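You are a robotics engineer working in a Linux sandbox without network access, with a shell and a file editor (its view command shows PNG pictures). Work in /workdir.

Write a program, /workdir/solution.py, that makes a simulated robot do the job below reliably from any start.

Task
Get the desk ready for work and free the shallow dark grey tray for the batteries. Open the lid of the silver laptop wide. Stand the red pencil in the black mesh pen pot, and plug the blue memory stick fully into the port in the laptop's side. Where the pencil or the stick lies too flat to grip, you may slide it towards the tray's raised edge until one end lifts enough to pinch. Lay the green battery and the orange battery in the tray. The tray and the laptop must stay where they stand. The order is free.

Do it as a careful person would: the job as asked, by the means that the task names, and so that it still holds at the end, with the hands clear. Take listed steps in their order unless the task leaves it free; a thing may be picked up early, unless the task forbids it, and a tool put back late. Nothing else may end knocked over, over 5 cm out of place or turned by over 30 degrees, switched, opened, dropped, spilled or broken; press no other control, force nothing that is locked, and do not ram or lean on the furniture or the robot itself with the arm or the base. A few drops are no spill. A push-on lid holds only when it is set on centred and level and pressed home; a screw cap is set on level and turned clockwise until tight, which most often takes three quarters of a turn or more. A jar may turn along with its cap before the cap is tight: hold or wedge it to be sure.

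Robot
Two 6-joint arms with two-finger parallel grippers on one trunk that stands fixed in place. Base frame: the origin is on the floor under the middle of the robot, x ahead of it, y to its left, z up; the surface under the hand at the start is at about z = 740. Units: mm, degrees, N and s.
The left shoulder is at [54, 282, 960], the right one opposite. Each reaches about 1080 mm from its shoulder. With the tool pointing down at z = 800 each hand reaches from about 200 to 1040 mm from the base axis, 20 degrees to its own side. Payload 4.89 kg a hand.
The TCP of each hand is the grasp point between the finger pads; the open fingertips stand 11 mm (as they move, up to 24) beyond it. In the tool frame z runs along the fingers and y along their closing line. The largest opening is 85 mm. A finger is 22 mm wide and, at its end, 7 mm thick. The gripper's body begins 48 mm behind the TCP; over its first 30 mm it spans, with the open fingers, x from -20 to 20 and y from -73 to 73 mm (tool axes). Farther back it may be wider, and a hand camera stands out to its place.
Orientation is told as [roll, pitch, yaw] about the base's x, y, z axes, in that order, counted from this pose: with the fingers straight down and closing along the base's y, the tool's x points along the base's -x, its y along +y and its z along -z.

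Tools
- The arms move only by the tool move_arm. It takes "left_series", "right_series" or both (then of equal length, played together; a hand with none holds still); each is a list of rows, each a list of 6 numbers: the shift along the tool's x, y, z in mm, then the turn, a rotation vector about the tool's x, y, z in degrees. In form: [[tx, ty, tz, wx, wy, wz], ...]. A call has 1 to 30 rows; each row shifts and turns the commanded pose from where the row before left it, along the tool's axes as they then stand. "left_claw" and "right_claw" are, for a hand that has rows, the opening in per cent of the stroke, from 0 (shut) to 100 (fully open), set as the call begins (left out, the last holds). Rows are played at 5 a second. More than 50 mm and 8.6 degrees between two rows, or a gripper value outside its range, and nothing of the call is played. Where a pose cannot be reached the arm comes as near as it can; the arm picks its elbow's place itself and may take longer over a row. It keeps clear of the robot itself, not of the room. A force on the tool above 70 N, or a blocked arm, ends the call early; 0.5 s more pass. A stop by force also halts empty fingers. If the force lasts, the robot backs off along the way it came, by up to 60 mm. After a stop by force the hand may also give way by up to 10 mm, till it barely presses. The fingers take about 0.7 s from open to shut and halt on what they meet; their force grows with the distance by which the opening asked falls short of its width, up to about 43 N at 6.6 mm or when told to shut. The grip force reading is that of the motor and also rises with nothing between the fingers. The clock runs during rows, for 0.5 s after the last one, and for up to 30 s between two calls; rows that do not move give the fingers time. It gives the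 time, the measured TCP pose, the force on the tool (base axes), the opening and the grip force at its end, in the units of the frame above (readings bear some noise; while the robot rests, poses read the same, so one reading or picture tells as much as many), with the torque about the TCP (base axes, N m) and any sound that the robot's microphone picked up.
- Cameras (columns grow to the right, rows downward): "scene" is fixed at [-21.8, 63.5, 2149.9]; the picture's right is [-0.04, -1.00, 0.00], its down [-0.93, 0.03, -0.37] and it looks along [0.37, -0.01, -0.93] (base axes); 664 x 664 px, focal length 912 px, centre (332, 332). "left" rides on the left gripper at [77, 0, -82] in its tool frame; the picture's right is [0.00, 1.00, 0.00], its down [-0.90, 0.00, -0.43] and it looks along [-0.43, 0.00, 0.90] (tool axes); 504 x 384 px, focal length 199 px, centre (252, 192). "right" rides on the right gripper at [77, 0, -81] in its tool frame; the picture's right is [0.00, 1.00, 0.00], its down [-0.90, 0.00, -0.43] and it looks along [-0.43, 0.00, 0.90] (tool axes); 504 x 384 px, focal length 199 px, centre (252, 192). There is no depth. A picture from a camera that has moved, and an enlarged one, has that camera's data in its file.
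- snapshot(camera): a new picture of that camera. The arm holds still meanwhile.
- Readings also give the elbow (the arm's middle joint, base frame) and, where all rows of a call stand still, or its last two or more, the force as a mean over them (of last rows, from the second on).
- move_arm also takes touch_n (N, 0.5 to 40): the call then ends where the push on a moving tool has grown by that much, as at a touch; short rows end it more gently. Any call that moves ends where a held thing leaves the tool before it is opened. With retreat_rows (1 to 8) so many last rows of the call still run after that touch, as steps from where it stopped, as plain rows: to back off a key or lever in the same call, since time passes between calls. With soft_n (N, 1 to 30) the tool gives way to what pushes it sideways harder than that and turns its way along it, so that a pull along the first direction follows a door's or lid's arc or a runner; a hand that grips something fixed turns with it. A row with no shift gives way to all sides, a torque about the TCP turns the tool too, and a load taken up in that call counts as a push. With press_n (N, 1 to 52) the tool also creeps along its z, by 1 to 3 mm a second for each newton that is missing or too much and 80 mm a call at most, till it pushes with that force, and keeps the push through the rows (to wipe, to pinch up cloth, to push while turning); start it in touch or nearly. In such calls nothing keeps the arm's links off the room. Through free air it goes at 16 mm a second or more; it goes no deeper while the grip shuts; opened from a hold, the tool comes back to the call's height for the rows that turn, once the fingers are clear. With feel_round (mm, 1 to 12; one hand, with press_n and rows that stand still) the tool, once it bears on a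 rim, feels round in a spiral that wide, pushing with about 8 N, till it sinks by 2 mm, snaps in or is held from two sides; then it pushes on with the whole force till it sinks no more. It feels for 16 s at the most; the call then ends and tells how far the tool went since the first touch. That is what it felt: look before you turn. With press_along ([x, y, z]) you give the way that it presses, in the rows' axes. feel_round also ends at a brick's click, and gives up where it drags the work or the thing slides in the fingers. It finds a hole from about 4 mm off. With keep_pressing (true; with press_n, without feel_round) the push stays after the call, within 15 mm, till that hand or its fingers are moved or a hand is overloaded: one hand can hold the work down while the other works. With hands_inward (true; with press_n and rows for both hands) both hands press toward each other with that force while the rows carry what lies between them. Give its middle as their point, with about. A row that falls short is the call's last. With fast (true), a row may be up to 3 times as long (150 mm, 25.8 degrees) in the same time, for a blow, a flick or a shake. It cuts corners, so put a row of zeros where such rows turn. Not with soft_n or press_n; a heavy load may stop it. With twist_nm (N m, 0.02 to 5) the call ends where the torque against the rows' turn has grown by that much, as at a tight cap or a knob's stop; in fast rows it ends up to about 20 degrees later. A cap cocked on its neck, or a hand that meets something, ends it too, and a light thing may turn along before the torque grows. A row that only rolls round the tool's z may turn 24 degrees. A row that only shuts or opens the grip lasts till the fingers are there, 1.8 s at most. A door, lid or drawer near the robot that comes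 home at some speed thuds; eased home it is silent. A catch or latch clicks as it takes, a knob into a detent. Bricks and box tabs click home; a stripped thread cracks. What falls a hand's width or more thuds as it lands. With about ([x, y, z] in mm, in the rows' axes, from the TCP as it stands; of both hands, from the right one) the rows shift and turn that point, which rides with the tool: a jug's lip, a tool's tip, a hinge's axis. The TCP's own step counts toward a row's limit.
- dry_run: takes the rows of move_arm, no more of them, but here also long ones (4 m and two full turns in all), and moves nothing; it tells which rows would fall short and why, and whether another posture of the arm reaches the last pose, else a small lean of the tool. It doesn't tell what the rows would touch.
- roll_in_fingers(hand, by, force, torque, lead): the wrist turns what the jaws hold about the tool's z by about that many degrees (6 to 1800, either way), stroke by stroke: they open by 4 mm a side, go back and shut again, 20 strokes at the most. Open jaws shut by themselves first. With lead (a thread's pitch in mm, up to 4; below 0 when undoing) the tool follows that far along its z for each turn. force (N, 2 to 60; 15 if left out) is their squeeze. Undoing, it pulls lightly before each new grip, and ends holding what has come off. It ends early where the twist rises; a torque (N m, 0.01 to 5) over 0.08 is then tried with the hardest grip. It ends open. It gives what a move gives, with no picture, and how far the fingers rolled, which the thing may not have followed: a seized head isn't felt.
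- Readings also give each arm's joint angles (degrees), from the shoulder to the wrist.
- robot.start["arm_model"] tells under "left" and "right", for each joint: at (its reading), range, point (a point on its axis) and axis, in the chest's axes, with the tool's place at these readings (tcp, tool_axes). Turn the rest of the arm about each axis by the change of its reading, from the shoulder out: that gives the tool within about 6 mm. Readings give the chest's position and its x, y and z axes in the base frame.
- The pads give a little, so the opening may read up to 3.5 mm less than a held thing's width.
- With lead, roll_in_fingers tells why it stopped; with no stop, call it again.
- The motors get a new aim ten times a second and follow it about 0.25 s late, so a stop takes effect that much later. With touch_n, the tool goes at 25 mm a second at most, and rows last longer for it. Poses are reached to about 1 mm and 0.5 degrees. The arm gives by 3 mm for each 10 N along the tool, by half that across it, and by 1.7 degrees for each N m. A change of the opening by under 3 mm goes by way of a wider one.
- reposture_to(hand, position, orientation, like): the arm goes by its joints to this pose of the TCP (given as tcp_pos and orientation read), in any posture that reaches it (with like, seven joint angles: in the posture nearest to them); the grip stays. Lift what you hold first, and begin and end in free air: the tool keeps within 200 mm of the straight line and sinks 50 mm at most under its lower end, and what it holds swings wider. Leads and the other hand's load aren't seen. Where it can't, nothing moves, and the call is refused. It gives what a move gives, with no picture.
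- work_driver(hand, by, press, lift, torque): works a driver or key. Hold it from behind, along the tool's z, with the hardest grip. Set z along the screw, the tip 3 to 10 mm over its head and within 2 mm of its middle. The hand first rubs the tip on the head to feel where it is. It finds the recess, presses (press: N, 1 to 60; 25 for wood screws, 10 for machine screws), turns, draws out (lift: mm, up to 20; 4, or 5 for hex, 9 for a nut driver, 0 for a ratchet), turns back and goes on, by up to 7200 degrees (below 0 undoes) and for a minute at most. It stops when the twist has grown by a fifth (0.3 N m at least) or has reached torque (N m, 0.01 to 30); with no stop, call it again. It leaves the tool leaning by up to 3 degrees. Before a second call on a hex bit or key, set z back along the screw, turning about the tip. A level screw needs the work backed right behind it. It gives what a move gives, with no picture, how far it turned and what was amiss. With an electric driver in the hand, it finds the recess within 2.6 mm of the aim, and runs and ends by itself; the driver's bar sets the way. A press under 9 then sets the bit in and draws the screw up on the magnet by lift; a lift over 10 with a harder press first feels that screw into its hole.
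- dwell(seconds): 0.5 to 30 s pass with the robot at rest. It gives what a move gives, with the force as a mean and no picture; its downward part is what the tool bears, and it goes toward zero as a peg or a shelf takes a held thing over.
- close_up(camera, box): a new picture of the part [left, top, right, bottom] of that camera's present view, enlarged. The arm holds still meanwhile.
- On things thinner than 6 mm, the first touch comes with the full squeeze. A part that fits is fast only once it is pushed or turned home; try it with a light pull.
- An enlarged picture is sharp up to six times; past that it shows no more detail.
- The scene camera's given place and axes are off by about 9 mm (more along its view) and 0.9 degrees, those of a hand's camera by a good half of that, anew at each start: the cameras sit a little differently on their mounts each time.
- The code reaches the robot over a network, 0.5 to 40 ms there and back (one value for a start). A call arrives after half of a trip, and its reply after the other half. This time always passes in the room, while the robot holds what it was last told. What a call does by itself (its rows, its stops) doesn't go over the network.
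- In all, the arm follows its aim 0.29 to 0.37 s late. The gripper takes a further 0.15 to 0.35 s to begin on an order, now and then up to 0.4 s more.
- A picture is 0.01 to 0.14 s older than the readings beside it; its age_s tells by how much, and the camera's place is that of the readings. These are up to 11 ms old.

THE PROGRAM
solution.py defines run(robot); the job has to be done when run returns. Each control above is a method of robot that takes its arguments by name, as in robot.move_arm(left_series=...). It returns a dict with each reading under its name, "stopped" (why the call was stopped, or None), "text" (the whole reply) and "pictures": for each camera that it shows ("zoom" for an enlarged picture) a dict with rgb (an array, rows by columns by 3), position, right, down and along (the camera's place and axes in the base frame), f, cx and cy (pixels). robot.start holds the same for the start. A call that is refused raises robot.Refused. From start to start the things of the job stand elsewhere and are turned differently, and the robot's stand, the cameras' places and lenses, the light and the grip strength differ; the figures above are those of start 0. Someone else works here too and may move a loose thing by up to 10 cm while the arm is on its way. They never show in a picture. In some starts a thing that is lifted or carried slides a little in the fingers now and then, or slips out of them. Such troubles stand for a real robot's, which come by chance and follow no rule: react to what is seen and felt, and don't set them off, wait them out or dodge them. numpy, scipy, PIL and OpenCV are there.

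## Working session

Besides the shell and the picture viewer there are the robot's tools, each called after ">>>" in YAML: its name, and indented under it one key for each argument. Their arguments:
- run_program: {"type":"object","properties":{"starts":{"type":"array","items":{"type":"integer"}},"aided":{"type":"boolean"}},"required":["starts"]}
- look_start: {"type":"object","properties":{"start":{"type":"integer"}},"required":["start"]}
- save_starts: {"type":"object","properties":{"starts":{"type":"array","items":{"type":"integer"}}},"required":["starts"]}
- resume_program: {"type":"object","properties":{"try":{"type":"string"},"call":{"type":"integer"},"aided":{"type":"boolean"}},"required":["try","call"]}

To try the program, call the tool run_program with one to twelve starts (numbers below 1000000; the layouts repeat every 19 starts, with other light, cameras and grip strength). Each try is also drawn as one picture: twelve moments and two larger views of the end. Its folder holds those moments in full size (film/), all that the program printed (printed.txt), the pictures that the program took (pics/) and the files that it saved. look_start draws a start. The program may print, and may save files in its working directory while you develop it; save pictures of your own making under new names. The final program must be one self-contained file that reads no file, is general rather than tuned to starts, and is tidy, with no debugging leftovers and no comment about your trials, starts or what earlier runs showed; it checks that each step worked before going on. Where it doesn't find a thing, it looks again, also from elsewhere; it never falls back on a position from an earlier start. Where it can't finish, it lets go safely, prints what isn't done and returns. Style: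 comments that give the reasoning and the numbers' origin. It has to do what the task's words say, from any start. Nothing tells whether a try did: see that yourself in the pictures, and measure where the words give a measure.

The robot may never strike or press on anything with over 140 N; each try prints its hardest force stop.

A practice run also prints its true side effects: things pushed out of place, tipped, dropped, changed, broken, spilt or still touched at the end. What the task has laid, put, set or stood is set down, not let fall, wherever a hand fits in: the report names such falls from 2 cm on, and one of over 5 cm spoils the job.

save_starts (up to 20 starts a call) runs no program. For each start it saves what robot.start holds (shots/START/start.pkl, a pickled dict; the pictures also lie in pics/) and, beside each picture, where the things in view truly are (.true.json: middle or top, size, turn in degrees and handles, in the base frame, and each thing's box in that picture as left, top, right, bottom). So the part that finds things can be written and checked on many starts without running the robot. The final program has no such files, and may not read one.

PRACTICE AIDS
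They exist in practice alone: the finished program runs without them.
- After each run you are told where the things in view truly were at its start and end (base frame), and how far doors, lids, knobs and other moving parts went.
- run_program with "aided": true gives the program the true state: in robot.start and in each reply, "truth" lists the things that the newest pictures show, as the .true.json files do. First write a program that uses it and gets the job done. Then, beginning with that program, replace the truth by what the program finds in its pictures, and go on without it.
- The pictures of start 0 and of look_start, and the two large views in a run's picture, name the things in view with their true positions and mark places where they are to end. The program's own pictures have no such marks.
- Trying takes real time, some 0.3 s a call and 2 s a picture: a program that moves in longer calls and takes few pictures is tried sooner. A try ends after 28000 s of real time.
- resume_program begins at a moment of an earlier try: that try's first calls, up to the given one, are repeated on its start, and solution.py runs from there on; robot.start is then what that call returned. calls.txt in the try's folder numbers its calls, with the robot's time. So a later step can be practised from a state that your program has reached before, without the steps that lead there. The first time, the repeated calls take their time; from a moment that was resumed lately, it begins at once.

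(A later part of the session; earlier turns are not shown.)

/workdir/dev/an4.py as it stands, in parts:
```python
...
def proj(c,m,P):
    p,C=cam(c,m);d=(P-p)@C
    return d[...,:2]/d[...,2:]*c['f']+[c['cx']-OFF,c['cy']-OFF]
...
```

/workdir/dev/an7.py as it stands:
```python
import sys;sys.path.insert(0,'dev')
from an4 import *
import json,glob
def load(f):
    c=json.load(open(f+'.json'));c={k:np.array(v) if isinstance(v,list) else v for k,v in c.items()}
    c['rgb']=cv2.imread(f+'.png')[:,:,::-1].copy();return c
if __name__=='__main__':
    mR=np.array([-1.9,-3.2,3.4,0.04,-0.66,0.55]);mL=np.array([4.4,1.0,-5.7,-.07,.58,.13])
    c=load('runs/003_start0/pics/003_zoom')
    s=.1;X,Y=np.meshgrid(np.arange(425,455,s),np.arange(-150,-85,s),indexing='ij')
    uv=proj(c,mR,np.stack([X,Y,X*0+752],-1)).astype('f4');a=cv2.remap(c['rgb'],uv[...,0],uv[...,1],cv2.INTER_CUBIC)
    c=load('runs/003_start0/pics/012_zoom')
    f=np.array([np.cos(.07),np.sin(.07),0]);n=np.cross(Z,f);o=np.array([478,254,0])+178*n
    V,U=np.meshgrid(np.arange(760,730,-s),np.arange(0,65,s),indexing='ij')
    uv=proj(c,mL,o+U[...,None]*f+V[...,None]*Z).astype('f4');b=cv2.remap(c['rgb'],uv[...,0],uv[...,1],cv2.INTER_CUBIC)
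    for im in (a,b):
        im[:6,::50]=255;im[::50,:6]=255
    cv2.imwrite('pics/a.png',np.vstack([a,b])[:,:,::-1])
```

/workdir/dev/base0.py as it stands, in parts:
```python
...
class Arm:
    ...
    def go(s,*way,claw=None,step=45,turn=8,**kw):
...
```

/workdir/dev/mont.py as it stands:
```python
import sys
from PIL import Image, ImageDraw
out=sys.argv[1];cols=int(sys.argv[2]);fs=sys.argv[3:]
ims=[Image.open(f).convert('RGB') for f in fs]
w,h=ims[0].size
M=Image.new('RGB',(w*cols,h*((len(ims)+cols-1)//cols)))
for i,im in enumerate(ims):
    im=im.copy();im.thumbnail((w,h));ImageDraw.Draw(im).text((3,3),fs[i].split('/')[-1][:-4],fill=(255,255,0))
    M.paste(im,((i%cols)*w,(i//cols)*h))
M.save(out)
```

>>> resume_program:
  try: "runs/009_start0"
  call: 53

```text
start 0: the program ran to its end; ended at 98 s after 25 calls; force stops 0; side effects: stick is still touched; picture: runs/010_start0/film.png
truly, at the start (base frame, mm): laptop lid middle [490.0, 255.0, 805.0], turned to 24.4 degrees (shut 0.0, open 130.0); pencil middle [391.0, -28.0, 744.0], turned 2.0 degrees; pen pot middle [571.0, -223.0, 789.0], turned 98.0 degrees; memory stick middle [440.0, -121.0, 747.0], turned 90.0 degrees; laptop middle [478.0, 254.0, 746.0], turned 8.0 degrees; rechargeable battery middle [329.0, -323.0, 747.0], turned -123.0 degrees; battery tray top [440.0, -100.0, 744.0], turned -90.0 degrees; rechargeable battery middle [342.0, -167.0, 747.0], turned 154.0 degrees; curved monitor middle [765.0, -121.0, 1043.0], turned to 0.0 degrees (shut -3.0, open 14.0); monitor stand middle [783.0, -118.0, 925.0], turned -89.0 degrees; laptop trackpad middle [412.0, 250.0, 751.0], slid to -0.0 (shut 0.0, open 1.0); battery tray middle [440.0, -100.0, 744.0],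 turned -90.0 degrees
truly, at the end (base frame, mm): laptop lid middle [655.0, 268.0, 860.0], turned to 116.7 degrees (shut 0.0, open 130.0); pencil middle [391.0, -28.0, 744.0], turned 2.0 degrees; pen pot middle [571.0, -223.0, 789.0], turned 98.0 degrees; memory stick middle [503.0, 456.0, 746.0], turned -144.0 degrees; laptop middle [478.0, 255.0, 746.0], turned 19.0 degrees; rechargeable battery middle [329.0, -323.0, 747.0], turned -123.0 degrees; battery tray top [440.0, -100.0, 744.0], turned -90.0 degrees; rechargeable battery middle [342.0, -167.0, 747.0], turned 154.0 degrees; laptop lead plug middle [539.0, 448.0, 746.0], turned 100.0 degrees; plastic token middle [521.0, 498.0, 742.0], turned -91.0 degrees; recorder level dial middle [532.0, 611.0, 775.0], turned to 180.0 degrees (shut 0.0, open 270.0); recorder play button middle [561.0, 609.0, 773.0], slid to -0.0 (shut 0.0, open 2.0); audio recorder middle [573.0, 609.0, 757.0], turned -91.0 degrees; record coaster middle [385.0, 606.0, 741.0], turned -65.0 degrees; laptop space bar middle [480.0, 255.0, 751.0], slid to -0.0 (shut 0.0, open 1.0); laptop trackpad middle [412.0, 250.0, 751.0], slid to -0.0 (shut 0.0, open 1.0)
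truly, parts that move: laptop lid turns from 0 (shut) to 130 (open) degrees: 24.4 at the start, 24.4 to 116.7 on the way, 116.7 at the end; curved monitor turns from -3 (shut) to 14 (open) degrees: 0 at the start, 0 to 0 on the way, -0 at the end; laptop trackpad slides from 0 (shut) to 1 (open) mm: -0 at the start, -0 to -0 on the way, -0 at the end; laptop power key slides from 0 (shut) to 1 (open) mm: -0 at the start, -0 to -0 on the way, -0 at the end; laptop enter key slides from 0 (shut) to 1 (open) mm: -0 at the start, -0 to -0 on the way, -0 at the end; laptop space bar slides from 0 (shut) to 1 (open) mm: -0 at the start, -0 to -0 on the way, -0 at the end; recorder erase button slides from 0 (shut) to 2 (open) mm: -0 at the start, -0 to -0 on the way, -0 at the end; recorder power switch slides from 0 (shut) to 14 (open) mm: 0 at the start, 0 to 0 on the way, 0 at the end
[502.7 465.  767.1]
l [503.5, 453.0, 767.1] d [-0.3, 7.9, 1.5] F [1.6, 2.0, 1.8] w 16.6 stopped in row 10 (left hand): 72.8
try 0 0 -> [0.2 4.1 1.5] [1.6, 2.0, 1.8]
l [503.5, 453.0, 768.1] d [-0.1, 8.0, 0.4] F [1.1, 1.1, 4.2] w 16.6 stopped in row 10 (left hand): 76.4
try 0 1 -> [0.4 4.  1.4] [1.1, 1.1, 4.2]
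l [503.5, 453.0, 769.1] d [-0.3, 7.9, -0.6] F [2.6, 2.3, 0.9] w 16.6 stopped in row 10 (left hand): 80.0
try 0 2 -> [0.2 4.1 1.4] [2.6, 2.3, 0.9]
l [502.8, 453.0, 768.1] d [-1.5, 7.5, -1.6] F [0.5, 1.6, -0.1] w 16.6 stopped in row 10 (left hand): 83.7
try -0.7 1 -> [-1.7  4.4 -0.6] [0.5, 1.6, -0.1]
l [502.8, 453.0, 769.1] d [-0.1, 7.8, -0.4] F [1.0, 1.4, -2.2] w 16.6 stopped in row 10 (left hand): 87.4
try -0.7 2 -> [-0.3  4.2  1.6] [1.0, 1.4, -2.2]
l [502.8, 453.0, 770.1] d [-1.2, 7.8, -1.5] F [-0.7, -3.0, -7.3] w 16.6 stopped in row 8 (left hand):  90.6
try -0.7 3 -> [-1.4  4.1  1.5] [-0.7, -3.0, -7.3]
l [502.8, 453.0, 771.1] d [0.2, 8.3, 2.6] F [-0.2, 1.3, 0.1] w 16.6 stopped in row 11 (left hand): 94.5
try -0.7 4 -> [0.  3.7 6.6] [-0.2, 1.3, 0.1]
l [502.8, 453.0, 767.1] d [-0.4, 8.9, 1.2] F [-0.9, 0.5, 3.4] w 16.6 stopped in row 8 (left hand):  97.7
try -0.7 0 -> [-0.5  3.1  1.2] [-0.9, 0.5, 3.4]
```

```bash
cd /workdir; d=$(ls -d runs/* | tail -1); echo $d; python3 dev/mont.py pics/a.png 4 $(ls $d/pics/*zoom.png | tail -8); tail -1 $d/calls.txt; python3 -c "
from PIL import Image
im=Image.open('pics/a.png');im.resize((im.width*2//3,im.height*2//3)).save('pics/a.png')"
```

```text
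runs/010_start0
78 97.7 s close_up
```

View /workdir/pics/a.png

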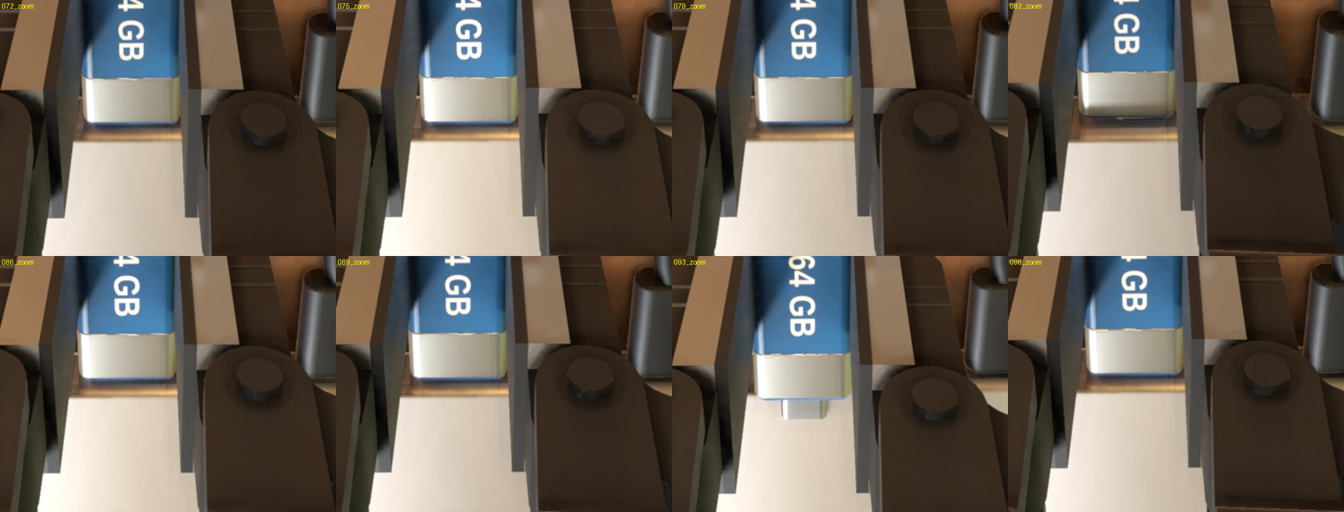

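```bash
cd /workdir; cat runs/003_start0/pics/003_zoom.json; echo; cat runs/003_start0/pics/002_right.json; echo; cat > dev/an8.py <<'E'
import sys;sys.path.insert(0,'dev')
from an7 import *
mR=np.array([-1.9,-3.2,3.4,0.04,-0.66,0.55]);mL=np.array([4.4,1.0,-5.7,-.07,.58,.13])
out=[]
for f,m in (('runs/003_start0/pics/002_right',mR),('runs/002_start0/pics/002_right',mR),('runs/009_start0/pics/036_zoom',mL),('runs/009_start0/pics/037_zoom',mL)):
    c=load(f)
    s=.25;X,Y=np.meshgrid(np.arange(395,485,s),np.arange(-175,-25,s),indexing='ij')
    uv=proj(c,m,np.stack([X,Y,X*0+750],-1)).astype('f4');a=cv2.remap(c['rgb'],uv[...,0],uv[...,1],cv2.INTER_CUBIC)
    P=lambda x,y:(int((y+175)/s),int((x-395)/s))
    cv2.rectangle(a,P(402.5,-167.5),P(477.5,-32.5),(0,255,0));cv2.rectangle(a,P(431.5,-142),P(448.5,-100),(255,0,0))
    out.append(a)
cv2.imwrite('pics/a.png',np.vstack([np.hstack(out[:2]),np.hstack(out[2:])])[:,:,::-1])
E
python3 dev/an8.py
```

```text
{"position": [439.1, -191.5, 871.7], "right": [-1.0, 0.0034, 0.0007], "down": [0.0034, 0.9021, 0.4315], "along": [0.0008, 0.4315, -0.9021], "f": 796.6, "cx": 256.0, "cy": 76.8, "age_s": 0.048}
{"position": [439.1, -191.5, 871.8], "right": [-1.0, 0.0033, 0.0009], "down": [0.0034, 0.9022, 0.4314], "along": [0.0006, 0.4314, -0.9022], "f": 199.1, "cx": 252.0, "cy": 192.0, "age_s": 0.041}
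```

View /workdir/pics/a.png

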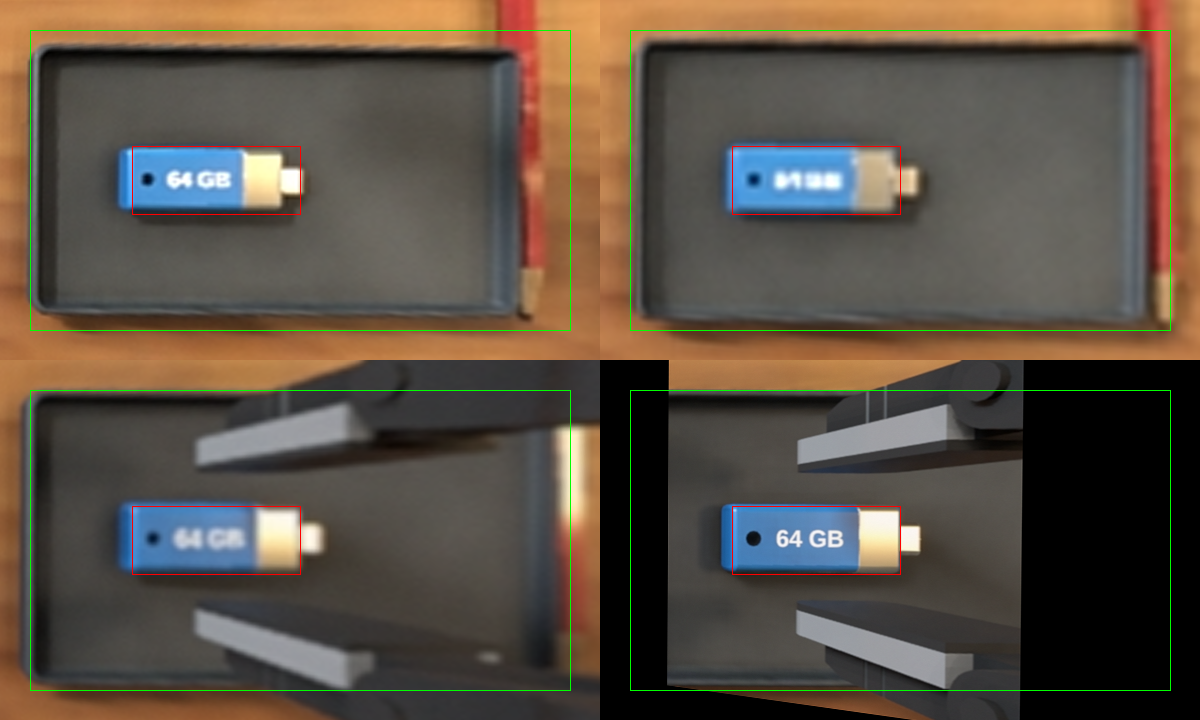

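```bash
cd /workdir; cat dev/base0.py > solution.py; cat >> solution.py <<'E'
def extra(rep): return [l[:150] for l in rep['text'].split('\n') if not l.startswith(('time','left_','right_','chest','left joints','stopped in'))]
def run(robot):
    rep=robot.dwell(seconds=.5);robot.start.update(rep)
    L=Arm(robot,'left');L.quiet=True
    f=np.array([np.cos(.07),np.sin(.07),0]);n=np.cross(Z,f);port=np.array([478,253.5,746.3])+178*n+40.4*f
    R=L.R;P0=L.p+.2*f-4.1*n+1.45*Z
    def rel(): d=L.p-P0;return np.round([d@f,d@n,d[2]],1).tolist()
    for dx,dz in ((0,0),(0,.8),(0,-.8),(.8,0),(-.8,0),(0,1.5),(0,-1.5),(1.5,0),(-1.5,0),(0,2.3),(2.3,0)):
        P=P0+dx*f+dz*Z
        q=L.p+n*(9-(L.p-P0)@n)
        r=L.go((q,R),step=3);e0=extra(r)
        L.go((P+8.5*n,R),(P+8.5*n,R))
        for i in range(2):
            e=P+8.5*n-L.p
            if abs(e).max()>.25: L.go((L.cp+e,R),(L.cp+e,R))
        a=rel()
        r=L.go((L.cp-13*n,R),step=.8,touch_n=6)
        print('try',dx,dz,e0,a,'->',rel(),L.rep['left_wrist_force'],extra(r))
E
```

```text
(no output)
```

>>> resume_program:
  try: "runs/009_start0"
  call: 53

```text
start 0: the program ran to its end; ended at 160 s after 56 calls; force stops 0; side effects: stick is still touched; picture: runs/011_start0/film.png
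truly, at the start (base frame, mm): laptop lid middle [490.0, 255.0, 805.0], turned to 24.4 degrees (shut 0.0, open 130.0); pencil middle [391.0, -28.0, 744.0], turned 2.0 degrees; pen pot middle [571.0, -223.0, 789.0], turned 98.0 degrees; memory stick middle [440.0, -121.0, 747.0], turned 90.0 degrees; laptop middle [478.0, 254.0, 746.0], turned 8.0 degrees; rechargeable battery middle [329.0, -323.0, 747.0], turned -123.0 degrees; battery tray top [440.0, -100.0, 744.0], turned -90.0 degrees; rechargeable battery middle [342.0, -167.0, 747.0], turned 154.0 degrees; curved monitor middle [765.0, -121.0, 1043.0], turned to 0.0 degrees (shut -3.0, open 14.0); monitor stand middle [783.0, -118.0, 925.0], turned -89.0 degrees; laptop trackpad middle [412.0, 250.0, 751.0], slid to -0.0 (shut 0.0, open 1.0); battery tray middle [440.0, -100.0, 744.0], turned -90.0 degrees
truly, at the end (base frame, mm): laptop lid middle [655.0, 267.0, 859.0], turned to 116.8 degrees (shut 0.0, open 130.0); pencil middle [391.0, -28.0, 744.0], turned 2.0 degrees; pen pot middle [571.0, -223.0, 789.0], turned 98.0 degrees; memory stick middle [506.0, 455.0, 747.0], turned -107.0 degrees; laptop middle [478.0, 253.0, 746.0], turned 4.0 degrees; rechargeable battery middle [329.0, -323.0, 747.0], turned -123.0 degrees; battery tray top [440.0, -100.0, 744.0], turned -90.0 degrees; rechargeable battery middle [342.0, -167.0, 747.0], turned 154.0 degrees; laptop lead plug middle [539.0, 447.0, 746.0], turned 103.0 degrees; plastic token middle [521.0, 498.0, 742.0], turned -91.0 degrees; recorder power switch middle [569.0, 574.0, 758.0], slid to 0.0 (shut 0.0, open 14.0); recorder play button middle [561.0, 609.0, 773.0], slid to -0.0 (shut 0.0, open 2.0); audio recorder middle [573.0, 609.0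, 757.0], turned -91.0 degrees; record coaster middle [385.0, 606.0, 741.0], turned -65.0 degrees; laptop space bar middle [480.0, 253.0, 751.0], slid to -0.0 (shut 0.0, open 1.0); laptop trackpad middle [412.0, 248.0, 751.0], slid to -0.0 (shut 0.0, open 1.0)
truly, parts that move: laptop lid turns from 0 (shut) to 130 (open) degrees: 24.4 at the start, 24.4 to 116.8 on the way, 116.8 at the end; curved monitor turns from -3 (shut) to 14 (open) degrees: 0 at the start, 0 to 0 on the way, 0 at the end; laptop trackpad slides from 0 (shut) to 1 (open) mm: -0 at the start, -0 to -0 on the way, -0 at the end; recorder power switch slides from 0 (shut) to 14 (open) mm: 0 at the start, 0 to 0 on the way, 0 at the end; recorder play button slides from 0 (shut) to 2 (open) mm: -0 at the start, -0 to -0 on the way, -0 at the end; laptop space bar slides from 0 (shut) to 1 (open) mm: -0 at the start, -0 to -0 on the way, -0 at the end
try 0 0 [] [-0.5, 8.1, 0.3] -> [-0.2, 0.1, 0.0] [-1.9, 2.8, -2.6] ['heard: snap']
try 0 0.8 ['heard: pop'] [0.1, 9.1, 1.1] -> [-0.2, -0.0, 0.0] [-0.7, 1.5, -1.2] ['heard: snap']
try 0 -0.8 ['heard: pop'] [-0.5, 8.9, -1.4] -> [-0.5, -0.1, 0.1] [-1.5, 3.0, 1.2] ['heard: snap']
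try 0.8 0 ['heard: pop'] [0.2, 8.9, -0.4] -> [-0.2, 0.1, -0.1] [-1.5, 1.7, 1.7] ['heard: snap']
try -0.8 0 ['heard: pop'] [-1.3, 8.4, 0.0] -> [-0.7, -0.2, -0.1] [1.8, 1.0, -1.5] ['heard: snap']
try 0 1.5 ['heard: pop'] [-0.0, 9.3, 1.4] -> [-0.8, -0.2, 0.0] [-1.0, 1.7, -3.2] ['heard: snap']
try 0 -1.5 ['heard: pop'] [-0.0, 8.3, -1.9] -> [-0.6, 0.0, -0.1] [-1.9, 1.3, 4.2] ['heard: snap']
try 1.5 0 ['heard: pop'] [1.4, 8.7, 0.4] -> [0.5, -0.3, 0.1] [1.6, 1.1, 0.3] []
try -1.5 0 [] [-1.4, 8.9, 0.4] -> [-1.0, -0.4, 0.1] [1.2, 2.3, 0.1] ['heard: snap']
try 0 2.3 ['heard: pop'] [0.5, 9.0, 2.1] -> [0.9, -0.7, 2.4] [0.3, 1.4, 0.1] []
try 2.3 0 [] [1.5, 8.0, -0.4] -> [1.7, -0.6, 0.7] [-0.5, 1.0, -0.5] []
```

```bash
cd /workdir
cat > dev/p1_core.py <<'E'
"""Ready the desk: open the laptop, plug in the stick, lay the batteries in the
tray and stand the pencil in the pot.

Everything is found with the two hand cameras, which first calibrate
themselves on the wood grain. Grips and set-downs are chosen by testing a
model of the hand against what was seen. Each job is a loop of look, act and
look again, so a thing that was moved or has slipped is simply fetched anew.
Units: mm, degrees, N; base frame unless said otherwise.
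"""
from collections import namedtuple

import cv2
import numpy as np
from scipy.optimize import minimize
from scipy.spatial.transform import Rotation

DESK = 740.0                      # from the robot's description
UP = np.array([0.0, 0.0, 1.0])


class Trouble(Exception):
    """A step did not work; its text says what was seen or felt."""


# ---------------------------------------------------------------- geometry

Pose = namedtuple("Pose", "p R")  # R's columns are the tool's x, y and z


def unit(v):
    return np.asarray(v, float) / np.linalg.norm(v)


def heading(angle):
    """The level unit vector at this angle from the base's x."""
    a = np.radians(angle)
    return np.array([np.cos(a), np.sin(a), 0.0])


def bearing(v):
    return float(np.degrees(np.arctan2(v[1], v[0])))


def turn(axis, angle):
    return Rotation.from_rotvec(unit(axis) * np.radians(angle)).as_matrix()


def axes(roll=0.0, pitch=0.0, yaw=0.0):
    """Tool axes for an orientation as the robot reads it."""
    euler = Rotation.from_euler("xyz", [roll, pitch, yaw], degrees=True)
    return euler.as_matrix() @ np.diag([-1.0, 1.0, -1.0])


def pointing(z, x):
    """Tool axes with the fingers along z and the camera on the side of x."""
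    z = unit(z)
    x = unit(x - z * (x @ z))
    return np.column_stack([x, np.cross(z, x), z])


def shifted(pose, by):
    return Pose(pose.p + by, pose.R)


def at_height(pose, z):
    return Pose(np.array([pose.p[0], pose.p[1], z]), pose.R)


def tip_reach(opening):
    """How far the fingertips stand beyond the TCP.

    Each finger swings on a 57 mm link, which gives the described 11 mm when
    open and 24 mm when nearly shut.
    """
    return np.sqrt(57.0 ** 2 - (opening / 2 - 6.0) ** 2) - 33.0


# --------------------------------------------------------------------- arms

# Link sizes, read off robot.start["arm_model"].
UPPER_ARM, FOREARM, WRIST_OUT, WRIST_ON, WRIST_TO_TCP = 425.0, 392.0, 134.0, 100.0, 242.0
STROKE = 85.0
CAMERA_AT = np.array([77.0, 0.0, -81.7])   # tool frame, as described

Posture = namedtuple("Posture", "roll margin joints")


class Arm:
    """One arm: absolute poses in, rows of move_arm out; and its camera."""

    def __init__(self, robot, side):
        self.robot, self.side = robot, side
        sign = 1.0 if side == "left" else -1.0
        self.base = np.array([60.0, 420.0 * sign, 960.0])
        self.offset = -WRIST_OUT * sign          # the wrist lies inward of the arm
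        self.mount = np.zeros(6)                 # camera error, see calibrate()
        self.read(robot.start)
        self.aim = self.pose                     # the commanded pose, as far as known

    def read(self, reply):
        self.text = reply["text"]
        self.stopped = reply["stopped"]
        self.pose = Pose(np.array(reply[self.side + "_tcp_pos"], float),
                         axes(*reply[self.side + "_orientation"]))
        self.opening = reply[self.side + "_grip_width"]
        self.force = np.array(reply[self.side + "_wrist_force"], float)

    def wrist(self, p, z):
        """The wrist's middle, the arm plane's normal and the last but one joint's axis."""
        middle = p - WRIST_TO_TCP * z
        out = middle - self.base
        slant = np.arcsin(np.clip(self.offset / np.hypot(out[0], out[1]), -1, 1))
        normal = heading(bearing(out) - np.degrees(slant) + 90)
        return middle, normal, unit(np.cross(z, normal))

    def posture(self, pose):
        """The last joint's angle, the room left to any limit, and the joints' places.

        The margin counts 1 for ample room and falls below 0 where the arm
        would be folded, stretched, at the last joint's stop (175 degrees) or
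        near the straight wrist, where it swings wildly.
        """
        x, _, z = pose.R.T
        middle, normal, axis = self.wrist(pose.p, z)
        roll = np.degrees(np.arctan2(np.cross(axis, -x) @ z, axis @ -x))
        bend = middle - WRIST_ON * axis
        forearm_end = bend - self.offset * normal
        line = forearm_end - self.base
        span = np.linalg.norm(line)
        along = (UPPER_ARM ** 2 - FOREARM ** 2 + span ** 2) / (2 * span)
        rise = np.sqrt(max(UPPER_ARM ** 2 - along ** 2, 0.0))
        elbow = self.base + (line * along + np.cross(line, normal) * rise) / span
        ahead = line @ np.cross(normal, UP)
        margin = min((168 - abs(roll)) / 25, (ahead - 130) / 80, (795 - span) / 50,
                     (0.9 - abs(z @ normal)) / 0.2, 1.0)
        return Posture(roll, margin, np.array([middle, bend, forearm_end, elbow]))

    def swing(self, start, end):
        """Poses along a straight line on which the last joint turns evenly.

        The shortest turn between two orientations may lead through that
        joint's stop; this way never does.
        """
        rolls = self.posture(start).roll, self.posture(end).roll
        tilt = np.degrees(np.arccos(np.clip(start.R[:, 2] @ end.R[:, 2], -1, 1)))
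        count = int(max(np.linalg.norm(end.p - start.p) / 45,
                        np.hypot(rolls[1] - rolls[0], tilt) / 7.5)) + 1
        poses = []
        for t in np.arange(1, count) / count:
            p = start.p + t * (end.p - start.p)
            z = unit(start.R[:, 2] + t * (end.R[:, 2] - start.R[:, 2]))
            back = turn(z, rolls[0] + t * (rolls[1] - rolls[0])) @ self.wrist(p, z)[2]
            poses.append(Pose(p, pointing(z, -back)))
        return poses + [end]

    def rows(self, poses, step=48.0):
        """Rows that lead through the poses, each with the pose it ends at."""
        (p, R), rows = self.aim, []
        for goal in poses:
            spin = Rotation.from_matrix(R.T @ goal.R).as_rotvec()
            count = int(max(np.linalg.norm(goal.p - p) / step,
                            np.degrees(np.linalg.norm(spin)) / 8.4)) + 1
            shift, spin = (goal.p - p) / count, spin / count
            for _ in range(count):
                row = [float(v) for v in (*(R.T @ shift), *np.degrees(spin))]
                p, R = p + shift, R @ Rotation.from_rotvec(spin).as_matrix()
                rows.append((row, Pose(p, R)))
        return rows

    def move(self, poses, opening=None, step=48.0, rest=1, touch=None):
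        """Go through the poses; False if the robot ended the move early.

        The arm lags by a third of a second, so rows at rest let it arrive
        before the reading, or the next picture, is taken.
        """
        rows = self.rows(poses, step)
        last = rows[-1][1] if rows else self.aim
        rows += [([0.0] * 6, last)] * (0 if touch else rest)
        options = {"touch_n": touch} if touch else {}
        if opening is not None:
            options[self.side + "_claw"] = float(np.clip(100 * opening / STROKE, 0, 100))
        for first in range(0, len(rows), 30):
            part = rows[first:first + 30]
            self.read(self.robot.move_arm(
                **{self.side + "_series": [row for row, _ in part]}, **options))
            short = "out of reach" in self.text
            self.aim = self.pose if short or self.stopped else part[-1][1]
            if short:
                raise Trouble(f"the {self.side} arm could not reach a pose")
            if self.stopped:
                return False
        return True

    def go(self, *poses, **options):
        """A move through free air, which nothing should stop."""
        if not self.move(poses, **options):
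            raise Trouble(f"the {self.side} arm was stopped: {self.stopped}")

    def settle(self, pose, within=0.4):
        """Poses are reached to 1 mm only; take out the rest by the readings."""
        self.go(pose, rest=2)
        for _ in range(3):
            if np.abs(self.pose.p - pose.p).max() <= within:
                break
            self.aim = self.pose
            self.go(pose, rest=2)

    def grip(self, opening):
        """Set the fingers and wait for them: up to 0.75 s to begin, 0.7 s to go."""
        self.move([], opening=opening, rest=5)

    def view(self, picture):
        """The camera's place is tied to the TCP reading, which is what moves are aimed by."""
        return View(picture, self.pose.p + self.pose.R @ CAMERA_AT, self.mount, on_hand=True)

    def look(self, point=None, zoom=1.0):
        """A picture, enlarged about a point if one is given."""
        if point is None:
            return self.view(self.robot.snapshot(camera=self.side)["pictures"][self.side])
        seen = (self.pose.R.T @ (point - self.pose.p) - CAMERA_AT) @ CAMERA_AXES
        seen = (seen - self.mount[:3]) @ Rotation.from_rotvec(self.mount[3:], True).as_matrix()
        half = HALF_PICTURE / zoom
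        middle = np.clip(HALF_PICTURE + FOCAL * seen[:2] / seen[2], half, 2 * HALF_PICTURE - half)
        return self.view(self.close_up(*(middle - half), *(middle + half)))

    def close_up(self, *box):
        box = [float(v) for v in np.clip(box, 0, np.tile(2 * HALF_PICTURE, 2))]
        return self.robot.close_up(camera=self.side, box=box)["pictures"]["zoom"]

    def panorama(self):
        """The part of the view that the fingers leave free, at twice the detail."""
        halves = [self.close_up(left, 24, left + 252, 216) for left in (0, 252)]
        return self.view(dict(halves[0], rgb=np.hstack([half["rgb"] for half in halves])))


# ----------------------------------------------------------------- pictures

# The hand cameras, as described: picture axes in the tool frame, lens, size.
CAMERA_AXES = np.array([[0.0, 1.0, 0.0], [-0.9026, 0.0, -0.4305], [-0.4305, 0.0, 0.9026]]).T
FOCAL, HALF_PICTURE = 199.1, np.array([252.0, 192.0])


class View:
    """A picture and where it was taken from."""

    def __init__(self, picture, position, mount, on_hand):
        self.rgb = np.asarray(picture["rgb"], np.float32)
        self.focal = picture["f"]
        self.centre = np.array([picture["cx"], picture["cy"]]) - 0.5
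        self.given = Pose(np.asarray(position, float),
                          np.column_stack([picture[k] for k in ("right", "down", "along")]))
        self.on_hand = on_hand
        self.correct(mount)

    def correct(self, mount):
        """Shift (mm) and turn (degrees) the camera in its own axes."""
        self.p = self.given.p + self.given.R @ mount[:3]
        self.R = self.given.R @ Rotation.from_rotvec(mount[3:6], True).as_matrix()

    def pixels(self, points):
        seen = (points - self.p) @ self.R
        return self.centre + self.focal * seen[..., :2] / np.maximum(seen[..., 2:], 1.0)

    def on_level(self, pixels, z):
        """Where the rays through these pixels meet the level z."""
        rays = ((pixels - self.centre) / self.focal) @ self.R[:, :2].T + self.R[:, 2]
        return self.p + rays * (z - self.p[2]) / rays[..., 2:]

    def shows(self, points):
        """Which points are in the picture and not behind the open fingers or the palm."""
        pixels = self.pixels(points)
        inside = ((pixels > 0) & (pixels < np.array(self.rgb.shape[1::-1]) - 1)).all(-1)
        if not self.on_hand:
            return inside
        across, down = np.moveaxis((pixels - self.centre) / self.focal, -1, 0)
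        return inside & ((down < 0.12) | ((np.abs(across) < 0.27) & (down < 0.6)))

    def sample(self, image, points):
        """The image's values at the points (any shape of array)."""
        pixels = self.pixels(points).astype(np.float32)
        grid = pixels.reshape(-1, *pixels.shape[-2:])
        values = cv2.remap(image, grid[..., 0], grid[..., 1], cv2.INTER_LINEAR,
                           borderMode=cv2.BORDER_REPLICATE)
        return values.reshape(pixels.shape[:-1] + image.shape[2:])


def level_grid(centre, half, step, z):
    """A square of points at the level z; columns run along x, rows along y."""
    ticks = np.arange(-half, half + step / 2, step)
    x, y = np.meshgrid(centre[0] + ticks, centre[1] + ticks)
    return np.stack([x, y, np.full_like(x, z)], -1)


def blur(image, sigma):
    return cv2.GaussianBlur(image, (0, 0), sigma)


E
cat dev/p1_core.py > solution.py; cat >> solution.py <<'E'
import pickle
def run(robot):
    R=Arm(robot,'right');L=Arm(robot,'left');log={}
    def to(A,pose,**k): A.go(*A.swing(A.aim,pose),rest=2,**k)
    def keep(name,v): log[name]=dict(rgb=v.rgb.astype('u1'),f=v.focal,cx=v.centre[0]+.5,cy=v.centre[1]+.5,position=v.given.p,right=v.given.R[:,0],down=v.given.R[:,1],along=v.given.R[:,2])
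    def calib(A,T):
        for i,(d,r,p,y) in enumerate([(430,0,0,0),(240,0,0,70),(300,20,0,20),(240,0,0,-70),(300,-15,-15,-10)]):
            Q=axes(r,p,y);cam=np.array(T)-d*(Q@np.array([-.15,0,.99]))
            to(A,Pose(cam-Q@CAMERA_AT,Q));keep(f'{A.side}{i}',A.look())
    to(L,Pose(np.array([450.,260,1180]),axes()));to(R,Pose(np.array([460.,-190,1160]),axes()))
    keep('leftpan',L.panorama());keep('rightpan',R.panorama())
    to(L,Pose(np.array([420.,450,1250]),axes()))
    calib(R,[450,-170,740])
    to(R,Pose(np.array([400.,-480,1200]),axes()))
    to(L,Pose(np.array([430.,0,1120]),axes()))
    calib(L,[450,-120,740])
    pickle.dump(log,open('log.pkl','wb'))
E
```

```text
(no output)
```

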